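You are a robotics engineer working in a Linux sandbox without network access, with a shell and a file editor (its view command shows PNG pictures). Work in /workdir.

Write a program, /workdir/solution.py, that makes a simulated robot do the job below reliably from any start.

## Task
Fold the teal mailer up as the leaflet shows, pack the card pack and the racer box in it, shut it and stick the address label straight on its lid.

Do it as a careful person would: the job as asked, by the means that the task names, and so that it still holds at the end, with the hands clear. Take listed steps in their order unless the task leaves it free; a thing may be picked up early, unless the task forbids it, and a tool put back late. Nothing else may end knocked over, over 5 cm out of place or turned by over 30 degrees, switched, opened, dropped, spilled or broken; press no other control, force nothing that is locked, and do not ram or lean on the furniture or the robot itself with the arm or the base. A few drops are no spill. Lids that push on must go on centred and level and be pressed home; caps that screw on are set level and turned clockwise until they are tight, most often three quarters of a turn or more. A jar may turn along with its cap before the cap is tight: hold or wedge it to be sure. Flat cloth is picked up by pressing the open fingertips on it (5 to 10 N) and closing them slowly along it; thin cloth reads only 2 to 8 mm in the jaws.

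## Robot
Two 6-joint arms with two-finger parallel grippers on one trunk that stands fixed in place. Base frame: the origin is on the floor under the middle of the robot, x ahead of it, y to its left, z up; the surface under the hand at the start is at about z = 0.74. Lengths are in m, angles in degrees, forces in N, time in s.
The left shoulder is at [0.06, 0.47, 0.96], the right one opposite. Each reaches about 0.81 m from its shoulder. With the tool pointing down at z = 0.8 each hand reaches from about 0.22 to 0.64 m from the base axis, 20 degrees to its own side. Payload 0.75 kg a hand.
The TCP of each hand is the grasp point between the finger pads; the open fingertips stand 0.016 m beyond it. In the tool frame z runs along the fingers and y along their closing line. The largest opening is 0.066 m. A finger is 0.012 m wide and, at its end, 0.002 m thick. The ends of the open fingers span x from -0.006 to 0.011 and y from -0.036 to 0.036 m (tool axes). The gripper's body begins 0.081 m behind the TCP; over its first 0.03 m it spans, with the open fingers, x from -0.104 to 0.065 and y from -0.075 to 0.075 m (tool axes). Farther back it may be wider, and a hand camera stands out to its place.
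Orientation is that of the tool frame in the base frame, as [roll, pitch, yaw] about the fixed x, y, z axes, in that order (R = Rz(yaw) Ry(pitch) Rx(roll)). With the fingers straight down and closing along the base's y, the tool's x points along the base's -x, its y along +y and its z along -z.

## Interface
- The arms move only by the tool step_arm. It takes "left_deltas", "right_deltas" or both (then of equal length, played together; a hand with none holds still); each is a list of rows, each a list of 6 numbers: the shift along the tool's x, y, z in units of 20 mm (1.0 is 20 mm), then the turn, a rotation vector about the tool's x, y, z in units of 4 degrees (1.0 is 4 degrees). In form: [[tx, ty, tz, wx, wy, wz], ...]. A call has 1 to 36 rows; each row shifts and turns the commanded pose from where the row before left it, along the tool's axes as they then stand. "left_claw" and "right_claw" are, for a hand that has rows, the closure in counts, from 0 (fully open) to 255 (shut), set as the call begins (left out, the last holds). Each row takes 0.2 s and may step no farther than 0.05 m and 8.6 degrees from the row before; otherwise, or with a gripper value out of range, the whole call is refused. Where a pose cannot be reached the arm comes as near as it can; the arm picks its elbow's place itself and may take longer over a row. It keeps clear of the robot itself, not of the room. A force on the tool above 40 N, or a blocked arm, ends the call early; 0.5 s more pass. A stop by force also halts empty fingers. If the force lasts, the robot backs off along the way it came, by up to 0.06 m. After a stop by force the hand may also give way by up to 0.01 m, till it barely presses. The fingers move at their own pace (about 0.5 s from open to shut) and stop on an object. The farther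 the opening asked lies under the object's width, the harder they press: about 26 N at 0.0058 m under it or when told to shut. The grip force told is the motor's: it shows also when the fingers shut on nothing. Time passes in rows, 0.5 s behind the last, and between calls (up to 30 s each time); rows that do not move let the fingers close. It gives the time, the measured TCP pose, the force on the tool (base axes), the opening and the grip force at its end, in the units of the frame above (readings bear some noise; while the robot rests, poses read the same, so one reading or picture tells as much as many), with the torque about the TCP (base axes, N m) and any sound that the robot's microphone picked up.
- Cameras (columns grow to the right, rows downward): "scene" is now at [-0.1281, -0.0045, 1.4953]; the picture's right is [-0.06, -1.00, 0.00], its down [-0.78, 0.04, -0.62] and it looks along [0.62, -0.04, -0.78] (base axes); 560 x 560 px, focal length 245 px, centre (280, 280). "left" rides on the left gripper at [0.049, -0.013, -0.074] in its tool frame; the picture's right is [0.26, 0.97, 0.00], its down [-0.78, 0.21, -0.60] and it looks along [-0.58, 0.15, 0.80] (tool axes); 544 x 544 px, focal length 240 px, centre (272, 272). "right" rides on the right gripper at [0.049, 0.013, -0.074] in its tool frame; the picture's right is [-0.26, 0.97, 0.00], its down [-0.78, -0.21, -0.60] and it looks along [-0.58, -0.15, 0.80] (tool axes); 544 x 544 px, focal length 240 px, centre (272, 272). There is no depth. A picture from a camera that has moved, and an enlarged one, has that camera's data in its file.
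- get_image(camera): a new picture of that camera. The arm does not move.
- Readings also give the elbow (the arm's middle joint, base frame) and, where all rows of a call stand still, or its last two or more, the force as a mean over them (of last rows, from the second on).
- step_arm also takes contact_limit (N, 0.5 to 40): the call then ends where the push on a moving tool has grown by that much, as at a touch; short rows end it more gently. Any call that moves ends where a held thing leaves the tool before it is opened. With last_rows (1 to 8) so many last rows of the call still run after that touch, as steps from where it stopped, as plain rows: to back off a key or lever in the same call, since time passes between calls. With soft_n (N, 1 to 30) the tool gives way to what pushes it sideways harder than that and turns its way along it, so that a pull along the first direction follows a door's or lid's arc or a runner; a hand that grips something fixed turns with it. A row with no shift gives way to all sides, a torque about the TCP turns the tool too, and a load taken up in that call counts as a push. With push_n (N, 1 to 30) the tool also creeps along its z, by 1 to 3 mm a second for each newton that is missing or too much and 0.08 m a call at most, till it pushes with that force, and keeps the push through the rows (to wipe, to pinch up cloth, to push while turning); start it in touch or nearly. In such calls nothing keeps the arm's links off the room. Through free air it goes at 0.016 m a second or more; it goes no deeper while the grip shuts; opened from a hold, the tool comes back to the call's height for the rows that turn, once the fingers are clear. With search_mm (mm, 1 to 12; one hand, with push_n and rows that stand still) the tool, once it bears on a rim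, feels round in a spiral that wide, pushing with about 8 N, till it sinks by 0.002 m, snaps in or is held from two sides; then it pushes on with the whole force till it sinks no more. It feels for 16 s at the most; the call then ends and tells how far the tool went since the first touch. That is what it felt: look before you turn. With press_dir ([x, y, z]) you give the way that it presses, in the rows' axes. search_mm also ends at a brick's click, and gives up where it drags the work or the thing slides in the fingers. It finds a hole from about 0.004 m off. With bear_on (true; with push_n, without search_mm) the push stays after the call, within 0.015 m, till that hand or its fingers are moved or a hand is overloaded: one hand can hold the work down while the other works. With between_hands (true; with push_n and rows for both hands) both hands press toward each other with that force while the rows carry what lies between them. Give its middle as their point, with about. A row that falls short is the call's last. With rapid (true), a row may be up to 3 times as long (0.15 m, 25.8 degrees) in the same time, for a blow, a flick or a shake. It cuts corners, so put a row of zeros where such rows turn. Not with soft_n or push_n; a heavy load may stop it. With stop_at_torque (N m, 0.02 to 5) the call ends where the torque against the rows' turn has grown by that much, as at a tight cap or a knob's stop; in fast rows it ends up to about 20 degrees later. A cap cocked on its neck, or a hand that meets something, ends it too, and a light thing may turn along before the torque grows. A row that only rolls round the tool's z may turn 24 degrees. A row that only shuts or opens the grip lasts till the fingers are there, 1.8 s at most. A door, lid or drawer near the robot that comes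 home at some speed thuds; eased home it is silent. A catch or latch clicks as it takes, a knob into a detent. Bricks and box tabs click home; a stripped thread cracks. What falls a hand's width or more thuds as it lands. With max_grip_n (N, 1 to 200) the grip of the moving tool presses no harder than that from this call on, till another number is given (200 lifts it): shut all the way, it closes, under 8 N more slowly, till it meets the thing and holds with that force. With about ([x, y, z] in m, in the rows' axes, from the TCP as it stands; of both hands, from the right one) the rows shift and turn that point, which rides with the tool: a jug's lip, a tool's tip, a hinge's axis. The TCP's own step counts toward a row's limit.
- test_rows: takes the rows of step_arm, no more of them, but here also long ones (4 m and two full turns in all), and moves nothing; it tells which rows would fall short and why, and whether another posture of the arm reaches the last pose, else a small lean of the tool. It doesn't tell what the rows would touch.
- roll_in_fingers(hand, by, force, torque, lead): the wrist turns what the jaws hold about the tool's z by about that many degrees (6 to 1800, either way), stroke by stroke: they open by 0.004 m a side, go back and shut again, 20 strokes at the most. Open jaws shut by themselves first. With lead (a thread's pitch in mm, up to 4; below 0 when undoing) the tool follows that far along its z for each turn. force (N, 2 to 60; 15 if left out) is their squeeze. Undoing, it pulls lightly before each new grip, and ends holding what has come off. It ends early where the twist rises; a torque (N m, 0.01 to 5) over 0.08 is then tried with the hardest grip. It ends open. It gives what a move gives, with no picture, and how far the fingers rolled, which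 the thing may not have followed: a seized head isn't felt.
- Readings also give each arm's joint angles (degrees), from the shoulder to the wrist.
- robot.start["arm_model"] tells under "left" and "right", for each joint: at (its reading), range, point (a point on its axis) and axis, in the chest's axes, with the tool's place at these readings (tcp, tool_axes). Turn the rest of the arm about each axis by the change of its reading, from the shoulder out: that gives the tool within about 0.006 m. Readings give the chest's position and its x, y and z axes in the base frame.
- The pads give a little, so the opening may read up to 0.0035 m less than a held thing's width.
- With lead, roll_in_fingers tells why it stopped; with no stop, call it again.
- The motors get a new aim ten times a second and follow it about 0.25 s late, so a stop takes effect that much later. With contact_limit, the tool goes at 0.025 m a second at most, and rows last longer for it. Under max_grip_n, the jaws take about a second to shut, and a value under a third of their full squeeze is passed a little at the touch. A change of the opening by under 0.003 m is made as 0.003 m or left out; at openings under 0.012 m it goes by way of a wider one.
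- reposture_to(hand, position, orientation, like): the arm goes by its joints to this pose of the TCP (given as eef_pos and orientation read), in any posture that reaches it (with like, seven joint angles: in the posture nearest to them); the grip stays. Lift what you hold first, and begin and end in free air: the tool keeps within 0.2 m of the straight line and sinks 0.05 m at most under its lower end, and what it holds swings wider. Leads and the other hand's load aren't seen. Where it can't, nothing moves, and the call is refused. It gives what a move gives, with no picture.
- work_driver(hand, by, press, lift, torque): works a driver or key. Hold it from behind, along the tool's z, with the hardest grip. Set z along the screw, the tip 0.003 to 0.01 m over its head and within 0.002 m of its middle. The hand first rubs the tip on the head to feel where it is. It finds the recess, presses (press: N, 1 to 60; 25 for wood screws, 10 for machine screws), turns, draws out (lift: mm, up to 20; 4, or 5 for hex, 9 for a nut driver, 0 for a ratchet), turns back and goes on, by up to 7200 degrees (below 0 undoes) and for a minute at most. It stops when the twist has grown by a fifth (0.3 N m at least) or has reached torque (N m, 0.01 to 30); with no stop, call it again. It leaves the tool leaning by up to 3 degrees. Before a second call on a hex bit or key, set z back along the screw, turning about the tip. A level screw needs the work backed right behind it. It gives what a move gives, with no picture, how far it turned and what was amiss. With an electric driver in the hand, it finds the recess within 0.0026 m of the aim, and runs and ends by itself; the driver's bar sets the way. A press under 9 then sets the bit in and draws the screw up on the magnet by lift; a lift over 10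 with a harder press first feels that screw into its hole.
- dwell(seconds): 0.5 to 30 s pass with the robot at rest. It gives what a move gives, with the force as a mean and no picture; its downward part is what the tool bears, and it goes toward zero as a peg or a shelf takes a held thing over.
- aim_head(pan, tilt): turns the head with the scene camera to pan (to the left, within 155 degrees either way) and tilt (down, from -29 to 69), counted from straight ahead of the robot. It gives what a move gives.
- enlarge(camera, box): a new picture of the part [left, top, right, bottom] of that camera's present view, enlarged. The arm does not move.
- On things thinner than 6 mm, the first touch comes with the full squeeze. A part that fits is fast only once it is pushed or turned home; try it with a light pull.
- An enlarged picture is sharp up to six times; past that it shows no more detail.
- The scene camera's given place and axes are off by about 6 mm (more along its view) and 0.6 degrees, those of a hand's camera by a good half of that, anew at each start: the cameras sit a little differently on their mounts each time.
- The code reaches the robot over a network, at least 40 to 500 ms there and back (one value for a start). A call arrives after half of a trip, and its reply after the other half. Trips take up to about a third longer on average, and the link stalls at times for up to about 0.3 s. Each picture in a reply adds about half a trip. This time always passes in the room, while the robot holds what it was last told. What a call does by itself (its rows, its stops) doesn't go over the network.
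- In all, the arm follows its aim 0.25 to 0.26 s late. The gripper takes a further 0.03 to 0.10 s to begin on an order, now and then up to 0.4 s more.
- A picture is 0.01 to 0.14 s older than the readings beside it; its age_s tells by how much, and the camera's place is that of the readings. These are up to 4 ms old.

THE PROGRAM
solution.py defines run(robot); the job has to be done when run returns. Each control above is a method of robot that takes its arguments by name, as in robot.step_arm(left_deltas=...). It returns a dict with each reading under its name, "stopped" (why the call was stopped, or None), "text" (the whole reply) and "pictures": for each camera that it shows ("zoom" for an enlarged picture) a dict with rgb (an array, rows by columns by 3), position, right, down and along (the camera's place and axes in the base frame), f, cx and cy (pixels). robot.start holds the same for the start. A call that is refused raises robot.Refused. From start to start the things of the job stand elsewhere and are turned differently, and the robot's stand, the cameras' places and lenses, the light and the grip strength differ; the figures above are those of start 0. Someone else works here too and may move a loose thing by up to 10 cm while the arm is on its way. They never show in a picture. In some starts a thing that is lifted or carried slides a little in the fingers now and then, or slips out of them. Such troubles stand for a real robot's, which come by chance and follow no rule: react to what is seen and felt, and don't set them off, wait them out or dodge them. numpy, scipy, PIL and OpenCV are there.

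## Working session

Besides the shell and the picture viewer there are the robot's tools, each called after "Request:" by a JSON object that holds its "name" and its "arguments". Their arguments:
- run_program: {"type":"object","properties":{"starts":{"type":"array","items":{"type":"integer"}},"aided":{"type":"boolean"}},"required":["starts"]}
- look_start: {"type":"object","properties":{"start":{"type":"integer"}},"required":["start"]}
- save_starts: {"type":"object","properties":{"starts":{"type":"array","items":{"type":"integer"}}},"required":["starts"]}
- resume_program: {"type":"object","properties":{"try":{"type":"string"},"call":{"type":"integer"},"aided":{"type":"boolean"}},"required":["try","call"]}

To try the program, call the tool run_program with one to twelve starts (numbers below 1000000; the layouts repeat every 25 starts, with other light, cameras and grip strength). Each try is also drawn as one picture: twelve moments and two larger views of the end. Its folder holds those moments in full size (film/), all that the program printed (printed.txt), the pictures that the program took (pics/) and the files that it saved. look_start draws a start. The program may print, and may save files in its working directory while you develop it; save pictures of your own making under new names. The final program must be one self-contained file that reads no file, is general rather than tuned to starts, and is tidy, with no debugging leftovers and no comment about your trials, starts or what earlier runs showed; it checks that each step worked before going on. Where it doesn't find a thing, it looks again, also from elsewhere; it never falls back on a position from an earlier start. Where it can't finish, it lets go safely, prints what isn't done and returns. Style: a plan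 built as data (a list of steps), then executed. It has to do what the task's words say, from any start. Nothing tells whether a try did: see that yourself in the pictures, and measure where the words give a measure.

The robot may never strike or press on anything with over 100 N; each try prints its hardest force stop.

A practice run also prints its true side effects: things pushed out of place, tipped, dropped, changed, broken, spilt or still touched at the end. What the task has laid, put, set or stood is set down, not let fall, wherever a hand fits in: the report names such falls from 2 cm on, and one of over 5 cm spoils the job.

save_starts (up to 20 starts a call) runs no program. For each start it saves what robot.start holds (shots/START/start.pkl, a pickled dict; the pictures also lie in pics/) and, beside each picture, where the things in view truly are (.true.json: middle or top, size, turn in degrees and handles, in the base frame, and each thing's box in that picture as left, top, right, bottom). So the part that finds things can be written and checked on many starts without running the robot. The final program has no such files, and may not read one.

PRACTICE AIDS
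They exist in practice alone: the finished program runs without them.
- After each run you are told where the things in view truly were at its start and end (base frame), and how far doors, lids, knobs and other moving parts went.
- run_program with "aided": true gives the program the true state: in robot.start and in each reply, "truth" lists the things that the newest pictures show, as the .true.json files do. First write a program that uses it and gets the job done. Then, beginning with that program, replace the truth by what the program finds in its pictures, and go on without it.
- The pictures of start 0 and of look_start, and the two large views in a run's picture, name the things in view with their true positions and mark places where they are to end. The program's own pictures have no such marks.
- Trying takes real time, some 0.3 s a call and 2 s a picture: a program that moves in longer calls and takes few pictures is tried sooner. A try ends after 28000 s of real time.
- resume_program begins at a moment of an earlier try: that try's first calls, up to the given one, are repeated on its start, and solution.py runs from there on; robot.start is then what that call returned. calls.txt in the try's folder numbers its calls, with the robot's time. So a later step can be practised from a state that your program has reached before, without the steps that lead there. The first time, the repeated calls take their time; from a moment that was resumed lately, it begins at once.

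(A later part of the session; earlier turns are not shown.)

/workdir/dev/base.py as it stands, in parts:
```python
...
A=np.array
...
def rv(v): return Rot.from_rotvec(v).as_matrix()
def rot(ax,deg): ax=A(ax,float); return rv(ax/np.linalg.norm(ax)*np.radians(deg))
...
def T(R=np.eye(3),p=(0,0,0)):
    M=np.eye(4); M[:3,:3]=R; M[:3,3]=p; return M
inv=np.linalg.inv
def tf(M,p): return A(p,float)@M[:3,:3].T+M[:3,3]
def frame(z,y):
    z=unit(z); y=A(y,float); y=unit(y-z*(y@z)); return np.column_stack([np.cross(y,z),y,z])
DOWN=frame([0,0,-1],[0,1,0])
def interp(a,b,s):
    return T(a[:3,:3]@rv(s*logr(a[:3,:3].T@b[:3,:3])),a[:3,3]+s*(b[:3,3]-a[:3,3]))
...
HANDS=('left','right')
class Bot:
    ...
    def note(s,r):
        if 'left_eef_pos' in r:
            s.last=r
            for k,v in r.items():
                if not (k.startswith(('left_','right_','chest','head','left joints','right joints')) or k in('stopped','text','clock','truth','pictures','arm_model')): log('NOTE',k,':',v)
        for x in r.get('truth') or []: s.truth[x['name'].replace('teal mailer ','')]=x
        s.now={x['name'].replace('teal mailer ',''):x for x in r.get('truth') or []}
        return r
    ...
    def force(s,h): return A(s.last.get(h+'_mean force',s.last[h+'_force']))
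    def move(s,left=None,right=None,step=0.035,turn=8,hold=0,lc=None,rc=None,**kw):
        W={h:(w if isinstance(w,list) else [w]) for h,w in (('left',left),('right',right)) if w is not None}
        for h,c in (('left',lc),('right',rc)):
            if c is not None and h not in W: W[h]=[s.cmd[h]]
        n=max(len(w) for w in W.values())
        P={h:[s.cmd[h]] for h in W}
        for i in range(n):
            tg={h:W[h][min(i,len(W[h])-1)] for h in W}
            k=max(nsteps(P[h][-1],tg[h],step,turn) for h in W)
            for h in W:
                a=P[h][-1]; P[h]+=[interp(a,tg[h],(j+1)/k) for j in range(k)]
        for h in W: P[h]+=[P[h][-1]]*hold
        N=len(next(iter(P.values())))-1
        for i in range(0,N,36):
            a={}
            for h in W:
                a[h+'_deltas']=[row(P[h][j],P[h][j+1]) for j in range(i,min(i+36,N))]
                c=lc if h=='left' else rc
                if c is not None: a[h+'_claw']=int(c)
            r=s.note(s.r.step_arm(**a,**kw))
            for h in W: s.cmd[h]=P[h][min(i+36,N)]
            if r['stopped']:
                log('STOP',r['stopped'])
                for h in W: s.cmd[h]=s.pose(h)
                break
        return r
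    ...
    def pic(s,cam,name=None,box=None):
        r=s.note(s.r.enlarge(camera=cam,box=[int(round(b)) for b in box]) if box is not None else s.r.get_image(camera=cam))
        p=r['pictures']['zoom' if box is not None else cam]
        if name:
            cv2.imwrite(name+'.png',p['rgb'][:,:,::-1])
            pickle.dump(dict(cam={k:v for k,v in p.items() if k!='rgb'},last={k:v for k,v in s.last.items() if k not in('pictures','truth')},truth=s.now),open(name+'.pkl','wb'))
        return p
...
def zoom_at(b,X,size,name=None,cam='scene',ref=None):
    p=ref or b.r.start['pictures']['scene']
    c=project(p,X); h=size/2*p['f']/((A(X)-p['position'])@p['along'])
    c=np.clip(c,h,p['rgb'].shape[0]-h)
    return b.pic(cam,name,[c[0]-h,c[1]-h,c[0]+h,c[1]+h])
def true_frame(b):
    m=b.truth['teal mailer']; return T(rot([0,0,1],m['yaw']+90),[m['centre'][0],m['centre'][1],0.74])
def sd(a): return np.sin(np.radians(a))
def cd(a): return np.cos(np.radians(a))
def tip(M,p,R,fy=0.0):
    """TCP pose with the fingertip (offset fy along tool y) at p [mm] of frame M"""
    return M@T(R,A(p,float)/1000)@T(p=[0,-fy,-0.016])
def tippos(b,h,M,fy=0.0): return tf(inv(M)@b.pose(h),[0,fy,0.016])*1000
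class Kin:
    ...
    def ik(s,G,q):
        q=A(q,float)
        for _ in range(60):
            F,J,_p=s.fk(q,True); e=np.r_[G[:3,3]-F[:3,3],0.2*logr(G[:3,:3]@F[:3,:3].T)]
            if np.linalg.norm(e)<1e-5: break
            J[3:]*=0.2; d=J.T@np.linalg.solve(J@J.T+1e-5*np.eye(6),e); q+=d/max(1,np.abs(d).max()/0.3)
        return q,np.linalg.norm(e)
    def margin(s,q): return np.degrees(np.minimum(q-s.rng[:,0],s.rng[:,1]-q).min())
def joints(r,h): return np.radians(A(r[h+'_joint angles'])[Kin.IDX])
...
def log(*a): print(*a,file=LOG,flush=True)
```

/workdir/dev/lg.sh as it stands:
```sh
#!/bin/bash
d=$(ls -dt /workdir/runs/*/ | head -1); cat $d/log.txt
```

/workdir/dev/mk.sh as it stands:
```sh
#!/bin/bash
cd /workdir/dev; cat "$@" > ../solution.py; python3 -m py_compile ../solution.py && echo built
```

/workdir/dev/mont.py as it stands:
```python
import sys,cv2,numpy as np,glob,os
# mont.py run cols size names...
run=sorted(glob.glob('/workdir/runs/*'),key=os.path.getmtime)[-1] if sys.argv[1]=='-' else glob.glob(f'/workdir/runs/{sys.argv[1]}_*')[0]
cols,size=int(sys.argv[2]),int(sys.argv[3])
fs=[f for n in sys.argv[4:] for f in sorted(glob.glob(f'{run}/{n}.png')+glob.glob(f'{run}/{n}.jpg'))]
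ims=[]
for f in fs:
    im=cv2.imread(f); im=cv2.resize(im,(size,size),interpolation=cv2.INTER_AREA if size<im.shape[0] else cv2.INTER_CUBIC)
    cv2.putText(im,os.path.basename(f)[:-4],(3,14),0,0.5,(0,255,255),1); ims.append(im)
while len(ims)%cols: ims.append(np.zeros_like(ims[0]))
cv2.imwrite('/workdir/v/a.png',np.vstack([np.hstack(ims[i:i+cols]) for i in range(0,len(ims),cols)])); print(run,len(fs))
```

Request:
{"name": "run_program", "arguments": {"starts": [13], "aided": true}}

```text
start 13: the program ran to its end; ended at 32 s after 30 calls; force stops 14, the hardest at 64 N; side effects: none; picture: runs/006_start13/film.png
truly, at the start (base frame, m): teal mailer middle [0.348, 0.0, 0.741], turned -90.0 degrees; card pack middle [0.345, 0.323, 0.758], turned -6.0 degrees; teal mailer inside top [0.352, 0.0, 0.743], turned -90.0 degrees; racer box middle [0.365, 0.452, 0.76], turned -13.0 degrees; address label middle [0.278, -0.348, 0.815], turned -99.0 degrees; teal mailer right outer wall middle [0.347, -0.126, 0.741], turned to -0.0 degrees (shut 90.0, open 0.0); teal mailer left inner wall middle [0.348, 0.197, 0.741], turned to 0.0 degrees (shut 90.0, open 0.0); teal mailer right wall top middle [0.347, -0.162, 0.741], turned to 0.0 degrees (shut 90.0, open 0.0); teal mailer right front ear middle [0.26, -0.115, 0.741], turned to -0.0 degrees (shut 90.0, open 0.0); teal mailer left wall top middle [0.348, 0.162, 0.741], turned to 0.0 degrees (shut 90.0, open 0.0); teal mailer right back ear middle [0.435, -0.115, 0.741], turned to 0.0 degrees (shut 90.0, open 0.0); teal mailer right inner wall middle [0.347, -0.197, 0.741], turned to 0.0 degrees (shut 90.0, open 0.0); teal mailer left outer wall middle [0.348, 0.126, 0.741], turned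 to -0.0 degrees (shut 90.0, open 0.0); teal mailer front wall middle [0.259, 0.0, 0.741], turned to 0.0 degrees (shut 90.0, open 0.0); teal mailer back wall middle [0.437, 0.0, 0.741], turned to -0.0 degrees (shut 90.0, open 0.0); teal mailer left back ear middle [0.436, 0.115, 0.741], turned to 0.0 degrees (shut 90.0, open 0.0)
truly, at the end (base frame, m): teal mailer middle [0.348, -0.001, 0.742], turned -90.0 degrees; card pack middle [0.345, 0.323, 0.758], turned -6.0 degrees; teal mailer inside top [0.352, -0.001, 0.743], turned -90.0 degrees; racer box middle [0.365, 0.452, 0.76], turned -13.0 degrees; address label middle [0.278, -0.348, 0.815], turned -99.0 degrees; teal mailer right inner wall middle [0.348, -0.198, 0.742], turned to -0.0 degrees (shut 90.0, open 0.0); teal mailer right wall top middle [0.348, -0.162, 0.742], turned to -0.0 degrees (shut 90.0, open 0.0); teal mailer left outer wall middle [0.349, 0.125, 0.742], turned to 0.0 degrees (shut 90.0, open 0.0); teal mailer right outer wall middle [0.348, -0.127, 0.742], turned to 0.0 degrees (shut 90.0, open 0.0); teal mailer back wall middle [0.437, -0.001, 0.742], turned to -0.0 degrees (shut 90.0, open 0.0); teal mailer front wall middle [0.26, 0.0, 0.742], turned to 0.0 degrees (shut 90.0, open 0.0); teal mailer left back ear middle [0.436, 0.114, 0.742], turned to 0.0 degrees (shut 90.0, open 0.0); teal mailer left front ear middle [0.261, 0.115, 0.742], turned to 0.0 degrees (shut 90.0, open 0.0); teal mailer left wall top middle [0.349, 0.161, 0.742], turned to -0.0 degrees (shut 90.0, open 0.0); teal mailer right back ear middle [0.436, -0.116, 0.742], turned to 0.0 degrees (shut 90.0, open 0.0); teal mailer right front ear middle [0.26, -0.115, 0.742], turned to 0.0 degrees (shut 90.0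, open 0.0)
truly, parts that move: teal mailer right outer wall turns from 90 (shut) to 0 (open) degrees: -0 at the start, -0 to -0 on the way, 0 at the end; teal mailer left inner wall turns from 90 (shut) to 0 (open) degrees: 0 at the start, 0 to 0 on the way, 0 at the end; teal mailer right wall top turns from 90 (shut) to 0 (open) degrees: 0 at the start, 0 to 0 on the way, -0 at the end; teal mailer right front ear turns from 90 (shut) to 0 (open) degrees: -0 at the start, -0 to -0 on the way, 0 at the end; teal mailer left wall top turns from 90 (shut) to 0 (open) degrees: 0 at the start, 0 to 0 on the way, -0 at the end; teal mailer right back ear turns from 90 (shut) to 0 (open) degrees: 0 at the start, 0 to 0 on the way, 0 at the end; teal mailer right inner wall turns from 90 (shut) to 0 (open) degrees: 0 at the start, 0 to 0 on the way, -0 at the end; teal mailer left outer wall turns from 90 (shut) to 0 (open) degrees: -0 at the start, -0 to -0 on the way, 0 at the end
```

```bash
cd /workdir/dev; ./lg.sh | cut -c1-220; python3 mont.py - 4 380 'p*' 'r*'
```

```text
25 [ 2.9 30.8 28.1] [-1.1  2.   3.7] [   4.1 -237.2   36.6] [-1.1 -0.5 16.5]
20 [ 2.7 30.7 23.4] [-1.2  1.8  3.8] [   4.7 -235.5   33.9] [-4.1 -1.2 23.4]
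15 [ 2.7 30.5 18.7] [-1.6  2.1  3.9] [   5.6 -234.2   32.8] [-6.  -3.9 31.2]
NOTE stops so far : 1, the hardest at 40 N
NOTE stopped in row 3 (right hand) : the force on the tool passed its limit at 40 N (the readings are from after the stop); the commanded pose is now the measured one
STOP stopped in row 3 (right hand): the force on the tool passed its limit at 40 N (the readings are from after the stop); the commanded pose is now the measured one
12 [ 1.3 32.4 14.5] [-2.   2.6  3.9] [   6.5 -233.2   33.6] [-11.   -7.2  39.1]
NOTE stops so far : 2, the hardest at 40 N
NOTE stopped in row 3 (right hand) : the force on the tool passed its limit at 40 N (the readings are from after the stop); the commanded pose is now the measured one
STOP stopped in row 3 (right hand): the force on the tool passed its limit at 40 N (the readings are from after the stop); the commanded pose is now the measured one
9 [ 2.1 28.2 15.8] [-2.6  3.5  2.6] [   7.2 -231.3   31.5] [-7.6 -1.2 36. ]
NOTE stops so far : 3, the hardest at 40 N
NOTE stopped in row 3 (right hand) : the force on the tool passed its limit at 40 N (the readings are from after the stop); the commanded pose is now the measured one
STOP stopped in row 3 (right hand): the force on the tool passed its limit at 40 N (the readings are from after the stop); the commanded pose is now the measured one
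6 [ 1.9 28.9 11.5] [-0.7 -0.   3.9] [   8.  -231.1   28.4] [-6.3  0.4 32.3]
NOTE stops so far : 4, the hardest at 44 N
NOTE stopped in row 3 (right hand) : the force on the tool passed its limit at 44 N (the readings are from after the stop); the commanded pose is now the measured one
STOP stopped in row 3 (right hand): the force on the tool passed its limit at 44 N (the readings are from after the stop); the commanded pose is now the measured one
3 [ 1.6 28.7  9.5] [0.4 0.3 3.9] [   9.  -231.3   28.2] [-9.4 -0.4 36. ]
NOTE stops so far : 5, the hardest at 52 N
NOTE stopped in row 3 (right hand) : the force on the tool passed its limit at 52 N (the readings are from after the stop); the commanded pose is now the measured one
STOP stopped in row 3 (right hand): the force on the tool passed its limit at 52 N (the readings are from after the stop); the commanded pose is now the measured one
0 [ 1.8 28.   7.9] [-0.5  0.1  3.4] [   9.4 -231.5   27.6] [-10.9  -3.5  35.7]
NOTE stops so far : 6, the hardest at 57 N
NOTE stopped in row 3 (right hand) : the force on the tool passed its limit at 57 N (the readings are from after the stop); the commanded pose is now the measured one
STOP stopped in row 3 (right hand): the force on the tool passed its limit at 57 N (the readings are from after the stop); the commanded pose is now the measured one
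-3 [ 1.  28.4  5.7] [ 1.4 -0.9  1.9] [  10.1 -231.3   27.8] [-13.1  -4.4  39.9]
NOTE stops so far : 7, the hardest at 64 N
NOTE stopped in row 3 (right hand) : the force on the tool passed its limit at 64 N (the readings are from after the stop); the commanded pose is now the measured one
STOP stopped in row 3 (right hand): the force on the tool passed its limit at 64 N (the readings are from after the stop); the commanded pose is now the measured one
-6 [ 2.4 27.1  5.7] [-1.7  1.3  1.2] [  12.7 -230.3   29.4] [-1.9  1.4  5.8]
NOTE stops so far : 8, the hardest at 64 N
NOTE stopped in row 3 (right hand) : the force on the tool passed its limit at 47 N (the readings are from after the stop); the commanded pose is now the measured one
STOP stopped in row 3 (right hand): the force on the tool passed its limit at 47 N (the readings are from after the stop); the commanded pose is now the measured one
-240 0 [ 2.  27.4  5.8] [-0.6  0.3 -1.3] [  10.1 -232.2   27.3] [-10.4  -3.2  35. ] riw=-0 rwt=-0 low=0 bw=-0 fw=0 row=0 lbe=0 lfe=0 lwt=-0 rbe=0 [0.348, -0.001, 0.741]
NOTE stops so far : 9, the hardest at 64 N
NOTE stopped in row 3 (right hand) : the force on the tool passed its limit at 54 N (the readings are from after the stop); the commanded pose is now the measured one
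STOP stopped in row 3 (right hand): the force on the tool passed its limit at 54 N (the readings are from after the stop); the commanded pose is now the measured one
-235 0 [ 1.8 27.4  5.8] [-0.1  0.  -1.1] [  12.  -231.4   27.6] [-14.9  -9.5  38. ] riw=-0 rwt=-0 low=0 bw=-0 fw=0 row=0 lbe=0 lfe=0 lwt=-0 rbe=0 [0.348, -0.001, 0.742]
NOTE stops so far : 10, the hardest at 64 N
NOTE stopped in row 3 (right hand) : the force on the tool passed its limit at 51 N (the readings are from after the stop); the commanded pose is now the measured one
STOP stopped in row 3 (right hand): the force on the tool passed its limit at 51 N (the readings are from after the stop); the commanded pose is now the measured one
-230 0 [ 1.8 27.5  5.9] [-0.   1.2 -1. ] [  14.9 -231.1   28.1] [-14.  -11.5  41. ] riw=-0 rwt=-0 low=0 bw=-0 fw=0 row=0 lbe=0 lfe=0 lwt=-0 rbe=0 [0.348, -0.001, 0.741]
NOTE stops so far : 11, the hardest at 64 N
NOTE stopped in row 3 (right hand) : the force on the tool passed its limit at 59 N (the readings are from after the stop); the commanded pose is now the measured one
STOP stopped in row 3 (right hand): the force on the tool passed its limit at 59 N (the readings are from after the stop); the commanded pose is now the measured one
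-226 0 [ 1.9 27.5  5.7] [-0.9 -0.1 -1.2] [  16.5 -231.5   27.4] [-17.1 -14.   39.4] riw=-0 rwt=-0 low=0 bw=-0 fw=0 row=0 lbe=0 lfe=0 lwt=-0 rbe=0 [0.348, -0.001, 0.741]
NOTE stops so far : 12, the hardest at 64 N
NOTE stopped in row 3 (right hand) : the force on the tool passed its limit at 58 N (the readings are from after the stop); the commanded pose is now the measured one
STOP stopped in row 3 (right hand): the force on the tool passed its limit at 58 N (the readings are from after the stop); the commanded pose is now the measured one
-222 0 [ 1.9 27.6  5.7] [ 0.4  0.1 -1.3] [  18.5 -231.9   27.1] [-14.  -16.2  40.2] riw=-0 rwt=-0 low=0 bw=-0 fw=0 row=0 lbe=0 lfe=0 lwt=-0 rbe=0 [0.348, -0.001, 0.741]
NOTE stops so far : 13, the hardest at 64 N
NOTE stopped in row 3 (right hand) : the force on the tool passed its limit at 49 N (the readings are from after the stop); the commanded pose is now the measured one
STOP stopped in row 3 (right hand): the force on the tool passed its limit at 49 N (the readings are from after the stop); the commanded pose is now the measured one
-219 0 [ 1.9 27.6  5.7] [-0.8  0.  -0.7] [  20.2 -231.6   27.4] [ 2.6  0.7 -0.9] riw=-0 rwt=-0 low=0 bw=-0 fw=0 row=0 lbe=0 lfe=0 lwt=-0 rbe=0 [0.348, -0.001, 0.741]
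NOTE stops so far : 14, the hardest at 64 N
NOTE stopped in row 3 (right hand) : the force on the tool passed its limit at 47 N (the readings are from after the stop); the commanded pose is now the measured one
STOP stopped in row 3 (right hand): the force on the tool passed its limit at 47 N (the readings are from after the stop); the commanded pose is now the measured one
-219 5 [ 1.9 27.6  5.7] [ 0.3  0.5 -0.4] [  21.2 -231.9   26.7] [ -9.6 -14.8  33.2] riw=-0 rwt=-0 low=0 bw=-0 fw=0 row=0 lbe=0 lfe=0 lwt=-0 rbe=0 [0.348, -0.001, 0.741]
NOTE stops so far : 14, the hardest at 64 N
-219 10 [ 1.9 27.6  5.7] [-0.4  0.1 -0.6] [  20.6 -232.    25.8] [ -7.4 -15.1  31.3] riw=-0 rwt=-0 low=0 bw=-0 fw=0 row=0 lbe=0 lfe=0 lwt=-0 rbe=0 [0.348, -0.001, 0.741]
NOTE stops so far : 14, the hardest at 64 N
-218 20 [ 1.9 27.7  5.7] [-0.5  0.3 -0.3] [  16.6 -231.5   24.6] [ 0.1 -9.  12.2] riw=-0 rwt=-0 low=0 bw=-0 fw=0 row=0 lbe=0 lfe=0 lwt=-0 rbe=0 [0.348, -0.001, 0.741]
NOTE stops so far : 14, the hardest at 64 N
-215 30 [ 1.9 27.7  5.7] [-0.4  0.6 -0.2] [  -2.1 -218.2   24.1] [ 0.3 -0.4 -4.4] riw=-0 rwt=-0 low=0 bw=-0 row=0 fw=0 lbe=0 lfe=0 lwt=-0 rbe=0 rfe=0 [0.348, -0.001, 0.742]
NOTE stops so far : 14, the hardest at 64 N
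-205 40 [ 1.9 27.7  5.7] [-0.6  0.3 -0.4] [  -4.9 -210.1   31.4] [-0.6 -0.  -7.3] riw=-0 rwt=-0 low=0 row=0 bw=-0 fw=0 lbe=0 lfe=0 lwt=-0 rbe=0 rfe=0 [0.348, -0.001, 0.742]
/workdir/runs/006_start13 8
```

View /workdir/v/a.png

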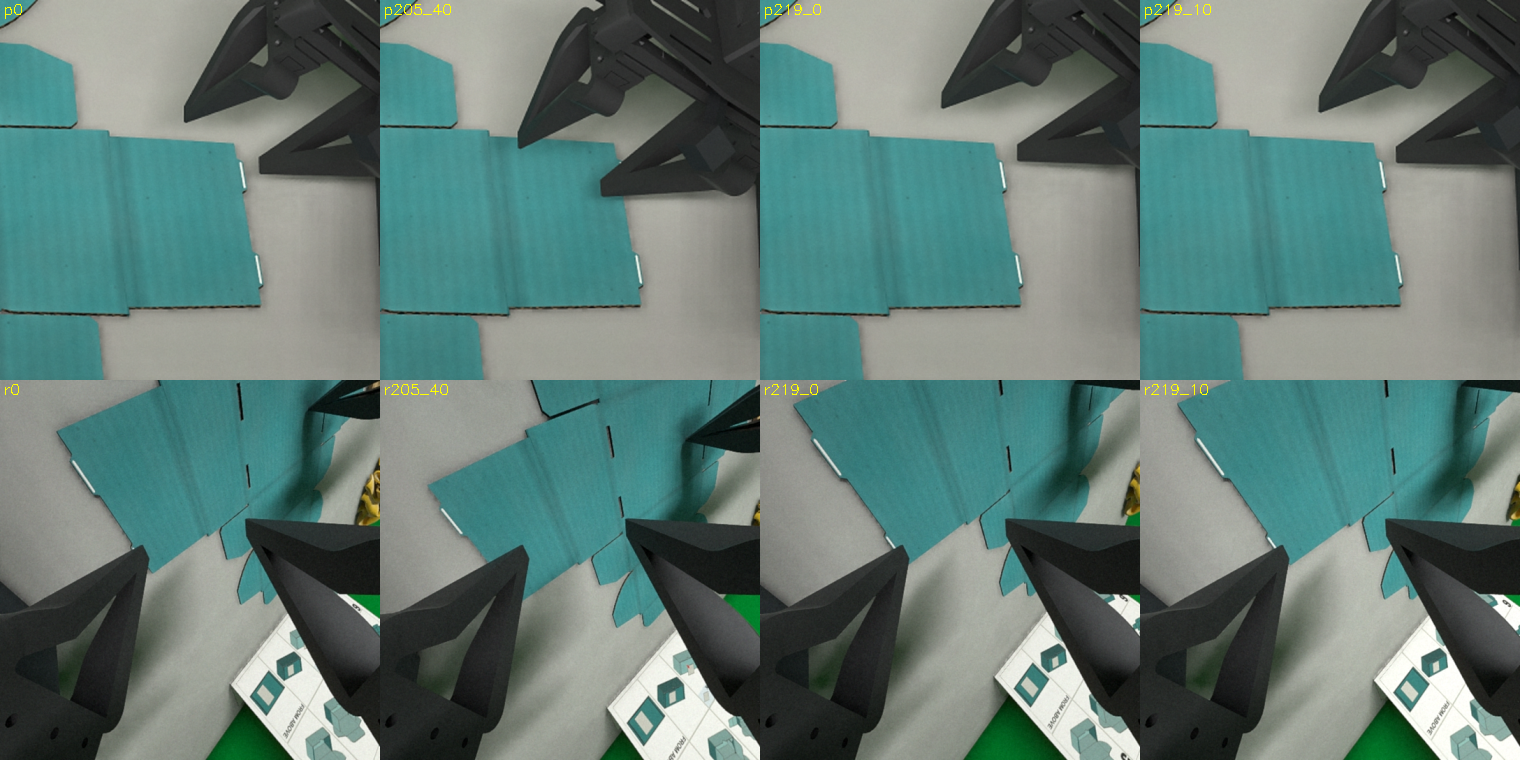

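```bash
cd /workdir/dev; python3 - <<'E'
s=open('base.py').read()
s=s.replace("'pictures','arm_model')): log","'pictures','arm_model','stops so far') or k.startswith('stopped in')): log").replace("log('STOP',r['stopped'])","log('STOP',r['stopped'][:90])")
open('base.py','w').write(s)
E
cat > e3.py <<'E'
def run(robot):
    b=Bot(robot); M=true_frame(b)
    RL=frame([0,-sd(20),-cd(20)],[1,0,0])
    RR=frame([0,sd(35),-cd(35)],[0,1,0]); fy=-0.034
    def st(tag): log(tag,tippos(b,'left',M).round(1),b.force('left').round(0),tippos(b,'right',M,fy).round(1),b.force('right').round(0),{k:v['now'] for k,v in b.now.items() if abs(v.get('now',0))>0.4},b.truth['teal mailer']['centre'])
    X=-85
    b.move(left=tip(M,[-60,30,60],RL),right=tip(M,[X,-158,60],RR,fy),lc=255,rc=0)
    for z in [15,6,2,-2,-6]:
        b.move(left=tip(M,[-60,30,z],RL),right=tip(M,[X,-158,max(z,-2)],RR,fy),hold=2); st(z)
    zoom_at(b,tf(M,[X/1000,-0.12,0.02]),0.2,'p0'); b.pic('right','r0')
    for i,(y,z) in enumerate([(-150,-2),(-146,-2),(-142,-2),(-138,-2),(-134,-2),(-134,5),(-134,10),(-132,20),(-126,30),(-115,35),(-100,35),(-90,35),(-120,35),(-80,35),(-120,35),(-60,30),(-120,35)]):
        b.move(right=tip(M,[X,y,z],RR,fy),hold=2); st((y,z))
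        if i in(4,6,9): zoom_at(b,tf(M,[X/1000,-0.12,0.02]),0.2,f'p{i}'); b.pic('right',f'r{i}')
E
./mk.sh base.py e3.py
```

```text
built
```

Request:
{"name": "run_program", "arguments": {"starts": [13], "aided": true}}

```text
start 13: the program ran to its end; ended at 36 s after 31 calls; force stops 0; side effects: order box front is still touched; picture: runs/007_start13/film.png
truly, at the start (base frame, m): teal mailer middle [0.348, 0.0, 0.741], turned -90.0 degrees; card pack middle [0.345, 0.323, 0.758], turned -6.0 degrees; teal mailer inside top [0.352, 0.0, 0.743], turned -90.0 degrees; racer box middle [0.365, 0.452, 0.76], turned -13.0 degrees; address label middle [0.278, -0.348, 0.815], turned -99.0 degrees; teal mailer right outer wall middle [0.347, -0.126, 0.741], turned to -0.0 degrees (shut 90.0, open 0.0); teal mailer left inner wall middle [0.348, 0.197, 0.741], turned to 0.0 degrees (shut 90.0, open 0.0); teal mailer right wall top middle [0.347, -0.162, 0.741], turned to 0.0 degrees (shut 90.0, open 0.0); teal mailer right front ear middle [0.26, -0.115, 0.741], turned to -0.0 degrees (shut 90.0, open 0.0); teal mailer left wall top middle [0.348, 0.162, 0.741], turned to 0.0 degrees (shut 90.0, open 0.0); teal mailer right back ear middle [0.435, -0.115, 0.741], turned to 0.0 degrees (shut 90.0, open 0.0); teal mailer right inner wall middle [0.347, -0.197, 0.741], turned to 0.0 degrees (shut 90.0, open 0.0); teal mailer left outer wall middle [0.348, 0.126, 0.741], turned to -0.0 degrees (shut 90.0, open 0.0); teal mailer front wall middle [0.259, 0.0, 0.741], turned to 0.0 degrees (shut 90.0, open 0.0); teal mailer back wall middle [0.437, 0.0, 0.741], turned to -0.0 degrees (shut 90.0, open 0.0); teal mailer left back ear middle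 [0.436, 0.115, 0.741], turned to 0.0 degrees (shut 90.0, open 0.0)
truly, at the end (base frame, m): teal mailer middle [0.352, -0.007, 0.742], turned -90.0 degrees; card pack middle [0.345, 0.323, 0.758], turned -6.0 degrees; teal mailer inside top [0.356, -0.007, 0.743], turned -90.0 degrees; racer box middle [0.365, 0.452, 0.76], turned -13.0 degrees; address label middle [0.278, -0.348, 0.815], turned -99.0 degrees; teal mailer front wall middle [0.263, -0.007, 0.741], turned to 0.0 degrees (shut 90.0, open 0.0); teal mailer right front ear middle [0.264, -0.122, 0.742], turned to 0.0 degrees (shut 90.0, open 0.0); teal mailer left front ear middle [0.264, 0.108, 0.742], turned to 0.0 degrees (shut 90.0, open 0.0); teal mailer left outer wall middle [0.351, 0.119, 0.742], turned to 0.0 degrees (shut 90.0, open 0.0); teal mailer right outer wall middle [0.352, -0.133, 0.742], turned to 0.0 degrees (shut 90.0, open 0.0); teal mailer right wall top middle [0.352, -0.168, 0.742], turned to -0.0 degrees (shut 90.0, open 0.0); teal mailer left wall top middle [0.351, 0.155, 0.742], turned to -0.0 degrees (shut 90.0, open 0.0); teal mailer right inner wall middle [0.352, -0.204, 0.742], turned to -0.0 degrees (shut 90.0, open 0.0); teal mailer back wall middle [0.441, -0.006, 0.742], turned to -0.0 degrees (shut 90.0, open 0.0); teal mailer left back ear middle [0.439, 0.109, 0.742], turned to 0.0 degrees (shut 90.0, open 0.0); teal mailer left inner wall middle [0.351, 0.19, 0.742], turned to -0.0 degrees (shut 90.0, open 0.0)
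truly, parts that move: teal mailer right outer wall turns from 90 (shut) to 0 (open) degrees: -0 at the start, -0 to -0 on the way, 0 at the end; teal mailer left inner wall turns from 90 (shut) to 0 (open) degrees: 0 at the start, 0 to 0 on the way, -0 at the end; teal mailer right wall top turns from 90 (shut) to 0 (open) degrees: 0 at the start, 0 to 0 on the way, -0 at the end; teal mailer right front ear turns from 90 (shut) to 0 (open) degrees: -0 at the start, -0 to -0 on the way, 0 at the end; teal mailer left wall top turns from 90 (shut) to 0 (open) degrees: 0 at the start, 0 to 0 on the way, -0 at the end; teal mailer right back ear turns from 90 (shut) to 0 (open) degrees: 0 at the start, 0 to 0 on the way, 0 at the end; teal mailer right inner wall turns from 90 (shut) to 0 (open) degrees: 0 at the start, 0 to 0 on the way, -0 at the end; teal mailer left outer wall turns from 90 (shut) to 0 (open) degrees: -0 at the start, -0 to -0 on the way, 0 at the end
```

```bash
cd /workdir/dev; ./lg.sh | cut -c1-220; python3 mont.py - 4 380 'p*' 'r*'
```

```text
15 [-58.9  32.1  17.5] [-3.  5.  4.] [ -82.6 -152.1   21.5] [1. 1. 3.] {} [0.348, 0.0, 0.741]
6 [-59.1  32.1   8.2] [-3.  5.  4.] [ -82.7 -153.1   11.3] [0. 0. 3.] {} [0.348, 0.0, 0.741]
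2 [-58.7  31.4   5.6] [-5.  8.  8.] [ -82.9 -153.8    7.3] [-0. -0.  3.] {} [0.348, -0.001, 0.742]
-2 [-57.6  29.5   5.8] [-6. 10. 13.] [ -82.7 -154.4    3.2] [-0.  0.  4.] {} [0.349, -0.002, 0.742]
-6 [-56.6  27.4   5.3] [-6. 11. 19.] [ -82.8 -154.5    3. ] [-0. -0.  4.] {} [0.35, -0.004, 0.742]
(-150, -2) [-56.4  27.    5.3] [-6. 10. 17.] [ -84.4 -149.4    1.7] [-4. -6.  3.] {} [0.351, -0.005, 0.742]
(-146, -2) [-56.1  26.8   5.7] [-5. 10. 17.] [ -83.7 -144.9    1.8] [-4. -6.  4.] {} [0.351, -0.005, 0.742]
(-142, -2) [-55.9  26.6   5.7] [-5.  9. 17.] [ -84.  -141.6    2.2] [-4. -6.  4.] {} [0.351, -0.005, 0.742]
(-138, -2) [-55.9  26.4   5.7] [-5.  8. 17.] [ -84.3 -137.     2.1] [-4. -6.  4.] {} [0.351, -0.005, 0.742]
(-134, -2) [-55.8  26.2   5.7] [-5.  8. 17.] [ -84.4 -133.8    2.5] [-4. -6.  4.] {} [0.351, -0.006, 0.742]
(-134, 5) [-55.7  25.8   5.7] [-4.  8. 16.] [ -86.8 -136.3    0.9] [-0. -1. -4.] {} [0.351, -0.006, 0.742]
(-134, 10) [-55.6  25.7   5.7] [-4.  8. 16.] [ -86.7 -136.     5.6] [ 2.  1. -7.] {} [0.351, -0.006, 0.742]
(-132, 20) [-55.5  25.6   5.7] [-4.  7. 16.] [ -87.3 -135.6   14.6] [ 1. -0. -6.] {} [0.351, -0.006, 0.742]
(-126, 30) [-55.5  25.5   5.7] [-4.  7. 16.] [ -87.1 -129.2   24.3] [ 0. -1. -6.] {} [0.351, -0.006, 0.742]
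(-115, 35) [-55.5  25.4   5.7] [-3.  7. 16.] [ -88.3 -118.8   29. ] [ 0. -1. -6.] {} [0.351, -0.006, 0.742]
(-100, 35) [-55.4  25.3   5.7] [-4.  7. 16.] [ -86.1 -100.6   38. ] [-4. -6.  3.] {} [0.351, -0.006, 0.742]
(-90, 35) [-55.4  25.3   5.7] [-4.  7. 16.] [-85.  -90.8  38.3] [-3. -6.  4.] {} [0.352, -0.006, 0.742]
(-120, 35) [-55.4  25.2   5.7] [-4.  6. 15.] [ -83.9 -119.    31.9] [ 5.  7. -6.] {} [0.352, -0.006, 0.742]
(-80, 35) [-55.4  25.1   5.7] [-3.  6. 15.] [-84.8 -80.9  38.3] [-4. -6.  3.] {} [0.352, -0.006, 0.742]
(-120, 35) [-55.4  25.    5.7] [-3.  6. 15.] [ -83.9 -118.6   32.2] [ 6.  7. -6.] {} [0.352, -0.007, 0.742]
(-60, 30) [-55.3  25.    5.7] [-3.  6. 15.] [-85.5 -62.2  32.5] [-5. -9.  4.] {} [0.352, -0.007, 0.742]
(-120, 35) [-55.3  24.9   5.7] [-3.  6. 15.] [ -84.6 -117.5   31.1] [ 5.  7. -6.] {} [0.352, -0.007, 0.742]
/workdir/runs/007_start13 8
```

View /workdir/v/a.png

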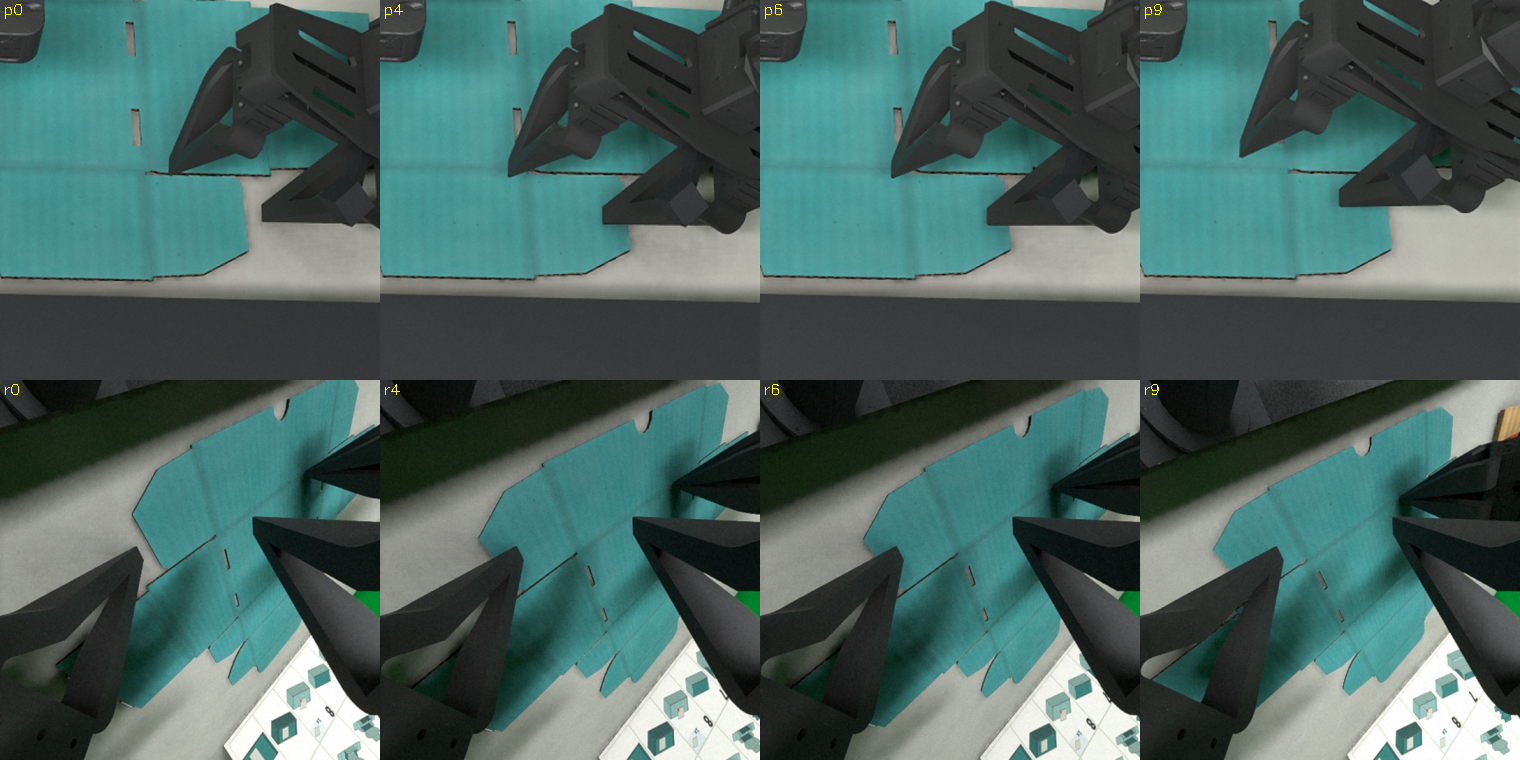

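```bash
cd /workdir/dev; cat > e3.py <<'E'
def run(robot):
    b=Bot(robot); M=true_frame(b)
    RL=frame([0,-sd(20),-cd(20)],[1,0,0])
    RR=frame([0,sd(35),-cd(35)],[0,1,0]); fy=-0.034
    def st(tag): log(tag,tippos(b,'right',M,fy).round(1),b.force('right').round(0),{k:v['now'] for k,v in b.now.items() if abs(v.get('now',0))>0.4},b.truth['teal mailer']['centre'])
    X=-85
    b.move(left=tip(M,[-60,30,60],RL),right=tip(M,[X,-165,60],RR,fy),lc=255,rc=0)
    for z in [6,-2,-6,-9,-12]:
        b.move(left=tip(M,[-60-max(0,2-max(z,-6))*0.4,30+max(0,2-max(z,-6))*0.6,max(z,-6)],RL),right=tip(M,[X,-165,z],RR,fy),hold=2); st(z)
    zoom_at(b,tf(M,[X/1000,-0.12,0.02]),0.15,'p0'); b.pic('right','r0')
    for i,(y,z) in enumerate([(-152,-11),(-146,-11),(-142,-11),(-138,-11),(-134,-11),(-132,-4),(-132,5),(-130,15),(-126,30),(-115,35),(-100,35),(-90,35),(-120,35),(-80,35),(-120,35),(-60,30),(-120,35)]):
        b.move(right=tip(M,[X,y,z],RR,fy),hold=2); st((y,z))
        if i in(4,6,9): zoom_at(b,tf(M,[X/1000,-0.12,0.02]),0.15,f'p{i}'); b.pic('right',f'r{i}')
E
./mk.sh base.py e3.py
```

```text
built
```

Request:
{"name": "run_program", "arguments": {"starts": [13], "aided": true}}

```text
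start 13: the program ran to its end; ended at 36 s after 31 calls; force stops 5, the hardest at 52 N; side effects: none; picture: runs/008_start13/film.png
truly, at the start (base frame, m): teal mailer middle [0.348, 0.0, 0.741], turned -90.0 degrees; card pack middle [0.345, 0.323, 0.758], turned -6.0 degrees; teal mailer inside top [0.352, 0.0, 0.743], turned -90.0 degrees; racer box middle [0.365, 0.452, 0.76], turned -13.0 degrees; address label middle [0.278, -0.348, 0.815], turned -99.0 degrees; teal mailer right outer wall middle [0.347, -0.126, 0.741], turned to -0.0 degrees (shut 90.0, open 0.0); teal mailer left inner wall middle [0.348, 0.197, 0.741], turned to 0.0 degrees (shut 90.0, open 0.0); teal mailer right wall top middle [0.347, -0.162, 0.741], turned to 0.0 degrees (shut 90.0, open 0.0); teal mailer right front ear middle [0.26, -0.115, 0.741], turned to -0.0 degrees (shut 90.0, open 0.0); teal mailer left wall top middle [0.348, 0.162, 0.741], turned to 0.0 degrees (shut 90.0, open 0.0); teal mailer right back ear middle [0.435, -0.115, 0.741], turned to 0.0 degrees (shut 90.0, open 0.0); teal mailer right inner wall middle [0.347, -0.197, 0.741], turned to 0.0 degrees (shut 90.0, open 0.0); teal mailer left outer wall middle [0.348, 0.126, 0.741], turned to -0.0 degrees (shut 90.0, open 0.0); teal mailer front wall middle [0.259, 0.0, 0.741], turned to 0.0 degrees (shut 90.0, open 0.0); teal mailer back wall middle [0.437, 0.0, 0.741], turned to -0.0 degrees (shut 90.0, open 0.0); teal mailer left back ear middle [0.436, 0.115, 0.741], turned to 0.0 degrees (shut 90.0, open 0.0)
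truly, at the end (base frame, m): teal mailer middle [0.348, 0.005, 0.742], turned -92.0 degrees; card pack middle [0.345, 0.323, 0.758], turned -6.0 degrees; teal mailer inside top [0.352, 0.005, 0.743], turned -92.0 degrees; racer box middle [0.365, 0.452, 0.76], turned -13.0 degrees; address label middle [0.278, -0.348, 0.815], turned -99.0 degrees; teal mailer front wall middle [0.26, 0.008, 0.741], turned to 0.0 degrees (shut 90.0, open 0.0); teal mailer right front ear middle [0.257, -0.107, 0.742], turned to 0.0 degrees (shut 90.0, open 0.0); teal mailer left front ear middle [0.265, 0.123, 0.742], turned to 0.0 degrees (shut 90.0, open 0.0); teal mailer right outer wall middle [0.344, -0.121, 0.742], turned to -0.0 degrees (shut 90.0, open 0.0); teal mailer right wall top middle [0.343, -0.157, 0.742], turned to 0.0 degrees (shut 90.0, open 0.0); teal mailer left outer wall middle [0.353, 0.131, 0.742], turned to 0.0 degrees (shut 90.0, open 0.0); teal mailer right inner wall middle [0.342, -0.192, 0.742], turned to 0.0 degrees (shut 90.0, open 0.0); teal mailer left wall top middle [0.354, 0.167, 0.742], turned to 0.0 degrees (shut 90.0, open 0.0); teal mailer back wall middle [0.438, 0.002, 0.742], turned to -0.0 degrees (shut 90.0, open 0.0); teal mailer left back ear middle [0.44, 0.117, 0.742], turned to 0.0 degrees (shut 90.0, open 0.0); teal mailer right back ear middle [0.432, -0.113, 0.742], turned to 0.0 degrees (shut 90.0, open 0.0)
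truly, parts that move: teal mailer right outer wall turns from 90 (shut) to 0 (open) degrees: -0 at the start, -0 to -0 on the way, -0 at the end; teal mailer left inner wall turns from 90 (shut) to 0 (open) degrees: 0 at the start, 0 to 0 on the way, 0 at the end; teal mailer right wall top turns from 90 (shut) to 0 (open) degrees: 0 at the start, 0 to 0 on the way, 0 at the end; teal mailer right front ear turns from 90 (shut) to 0 (open) degrees: -0 at the start, -0 to -0 on the way, 0 at the end; teal mailer left wall top turns from 90 (shut) to 0 (open) degrees: 0 at the start, 0 to 0 on the way, 0 at the end; teal mailer right back ear turns from 90 (shut) to 0 (open) degrees: 0 at the start, 0 to 0 on the way, 0 at the end; teal mailer right inner wall turns from 90 (shut) to 0 (open) degrees: 0 at the start, 0 to 0 on the way, 0 at the end; teal mailer left outer wall turns from 90 (shut) to 0 (open) degrees: -0 at the start, -0 to -0 on the way, 0 at the end
```

```bash
cd /workdir/dev; ./lg.sh | cut -c1-220; python3 mont.py - 4 380 'p*' 'r*'
```

```text
6 [ -83.1 -159.5   11.4] [0. 0. 3.] {} [0.348, 0.0, 0.741]
-2 [ -83.2 -161.2    2.2] [-1. -1.  4.] {} [0.349, -0.001, 0.742]
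-6 [ -83.3 -161.7   -1.5] [-2. -2.  5.] {} [0.349, -0.002, 0.742]
-9 [ -82.6 -161.1   -1.6] [-5. -8. 18.] {} [0.349, -0.002, 0.742]
-12 [ -82.1 -160.7   -1.9] [ -9. -13.  29.] {} [0.349, -0.002, 0.742]
STOP stopped in row 3 (right hand): the force on the tool passed its limit at 50 N (the reading
(-152, -11) [ -81.6 -159.6   -1.7] [-16. -25.  33.] {} [0.349, -0.002, 0.742]
STOP stopped in row 3 (right hand): the force on the tool passed its limit at 50 N (the reading
(-146, -11) [ -80.8 -157.5   -1.7] [-13. -26.  31.] {} [0.349, -0.002, 0.742]
STOP stopped in row 3 (right hand): the force on the tool passed its limit at 51 N (the reading
(-142, -11) [ -79.8 -156.2   -1.5] [-13. -26.  31.] {} [0.349, -0.002, 0.742]
STOP stopped in row 3 (right hand): the force on the tool passed its limit at 52 N (the reading
(-138, -11) [ -78.9 -154.3   -1.7] [-13. -26.  31.] {} [0.349, -0.002, 0.742]
STOP stopped in row 3 (right hand): the force on the tool passed its limit at 41 N (the reading
(-134, -11) [ -77.8 -152.    -1.5] [-12. -25.  31.] {} [0.349, -0.002, 0.742]
(-132, -4) [ -86.  -134.3   -1.7] [-5. -7.  6.] {} [0.348, 0.005, 0.742]
(-132, 5) [ -87.6 -136.2   -1.6] [ 2.  2. -7.] {} [0.348, 0.005, 0.742]
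(-130, 15) [ -88.2 -135.7    8.2] [ 2.  0. -6.] {} [0.348, 0.005, 0.742]
(-126, 30) [ -88.7 -132.8   21.6] [ 0. -1. -7.] {} [0.348, 0.005, 0.742]
(-115, 35) [ -89.  -121.3   27.2] [ 0. -1. -6.] {} [0.348, 0.005, 0.742]
(-100, 35) [ -86.7 -103.5   35.5] [-4. -6.  2.] {} [0.348, 0.005, 0.742]
(-90, 35) [-86.6 -93.5  35.5] [-4. -7.  3.] {} [0.348, 0.005, 0.742]
(-120, 35) [ -85.8 -121.8   29.8] [ 5.  7. -6.] {} [0.348, 0.005, 0.742]
(-80, 35) [-86.2 -83.5  35.7] [-4. -7.  3.] {} [0.348, 0.005, 0.742]
(-120, 35) [ -85.2 -121.6   29.9] [ 5.  7. -6.] {} [0.348, 0.005, 0.742]
(-60, 30) [-87.2 -64.4  29.6] [-4. -6.  3.] {} [0.348, 0.005, 0.742]
(-120, 35) [ -85.9 -120.8   28.8] [ 5.  7. -6.] {} [0.348, 0.005, 0.742]
/workdir/runs/008_start13 8
```

View /workdir/v/a.png

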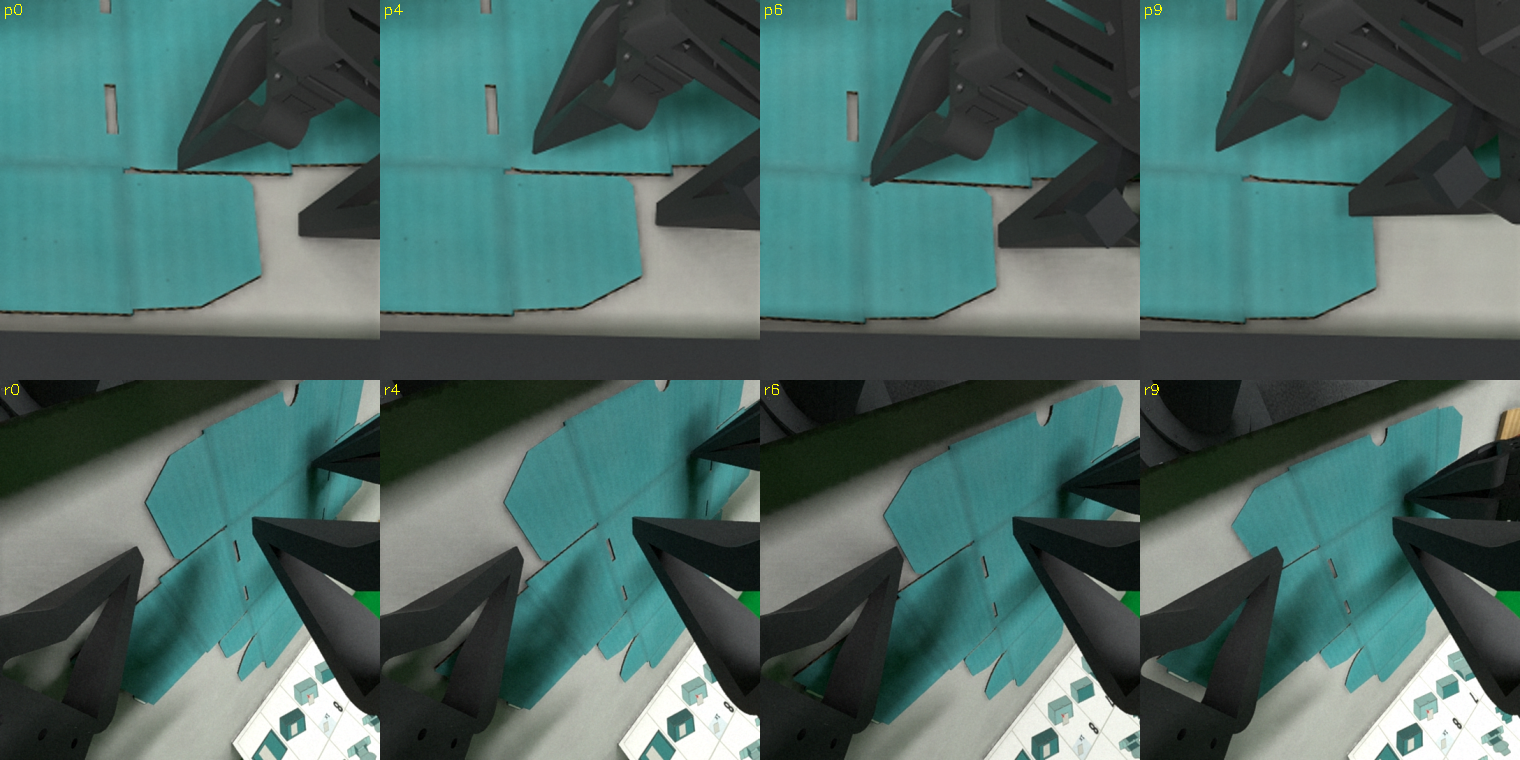

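```bash
cd /workdir/dev; cat > e4.py <<'E'
def run(robot):
    b=Bot(robot); M=true_frame(b); rng=np.random.default_rng(1); D=[]
    park={'left':T(DOWN,[0.3,0.38,1.02]),'right':T(DOWN,[0.3,-0.38,1.02])}
    b.move(**park)
    zoom_at(b,tf(M,[0.08,0,0]),0.55,'whole')
    def rec(h,tag): D.append(dict(h=h,tag=tag,cmd=b.cmd[h].copy(),last={k:v for k,v in b.last.items() if k not in('pictures','truth')}))
    for h in HANDS:
        sg=1 if h=='left' else -1; K=b.kin[h]; n=0
        while n<22:
            p=[rng.uniform(-20,130),rng.uniform(-70,110)*sg,rng.uniform(50,130)]
            t=rng.uniform(0,45); a=rng.uniform(0,360)
            R=rot([cd(a),sd(a),0],t)@rot([0,0,1],sg*rng.uniform(-120,40))@DOWN
            G=T(R,tf(M,A(p)/1000))@T(p=[0,0,-0.016])
            if tf(G,[0,0,-0.2])[0]<0.24: continue
            q=joints(b.last,h); ok=True
            for s in np.linspace(0,1,12)[1:]:
                q,e=K.ik(interp(b.cmd[h],G,s),q); ok&=e<1e-4 and K.margin(q)>5 and abs(q[4])>0.25
            c=tf(inv(M)@G,[0.049,-0.013*sg,-0.074]); d=(inv(M)@G)[:3,:3]@A([-0.2,0.05*sg,0.98]); hit=c-d*c[2]/d[2]
            if not ok or abs(hit[1])>0.15 or not -0.08<hit[0]<0.22: continue
            b.move(**{h:G},hold=2); rec(h,'pose'); b.pic(h,f'{h}{n:02d}')
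            if n%4==0: zoom_at(b,tf(G,[0,0,0]),0.25,f's{h}{n:02d}')
            for k in range(2):
                b.move(**{h:T(p=rng.normal(0,0.005,3))@b.cmd[h]@T(rv(rng.normal(0,0.015,3)))},hold=2); rec(h,'small')
            n+=1
        b.move(**{h:T(DOWN,[0.33,0.1*sg,1.0])}); b.move(**{h:park[h]})
    pickle.dump((D,robot.start['arm_model']),open('D.pkl','wb'))
E
./mk.sh base.py e4.py
```

```text
built
```

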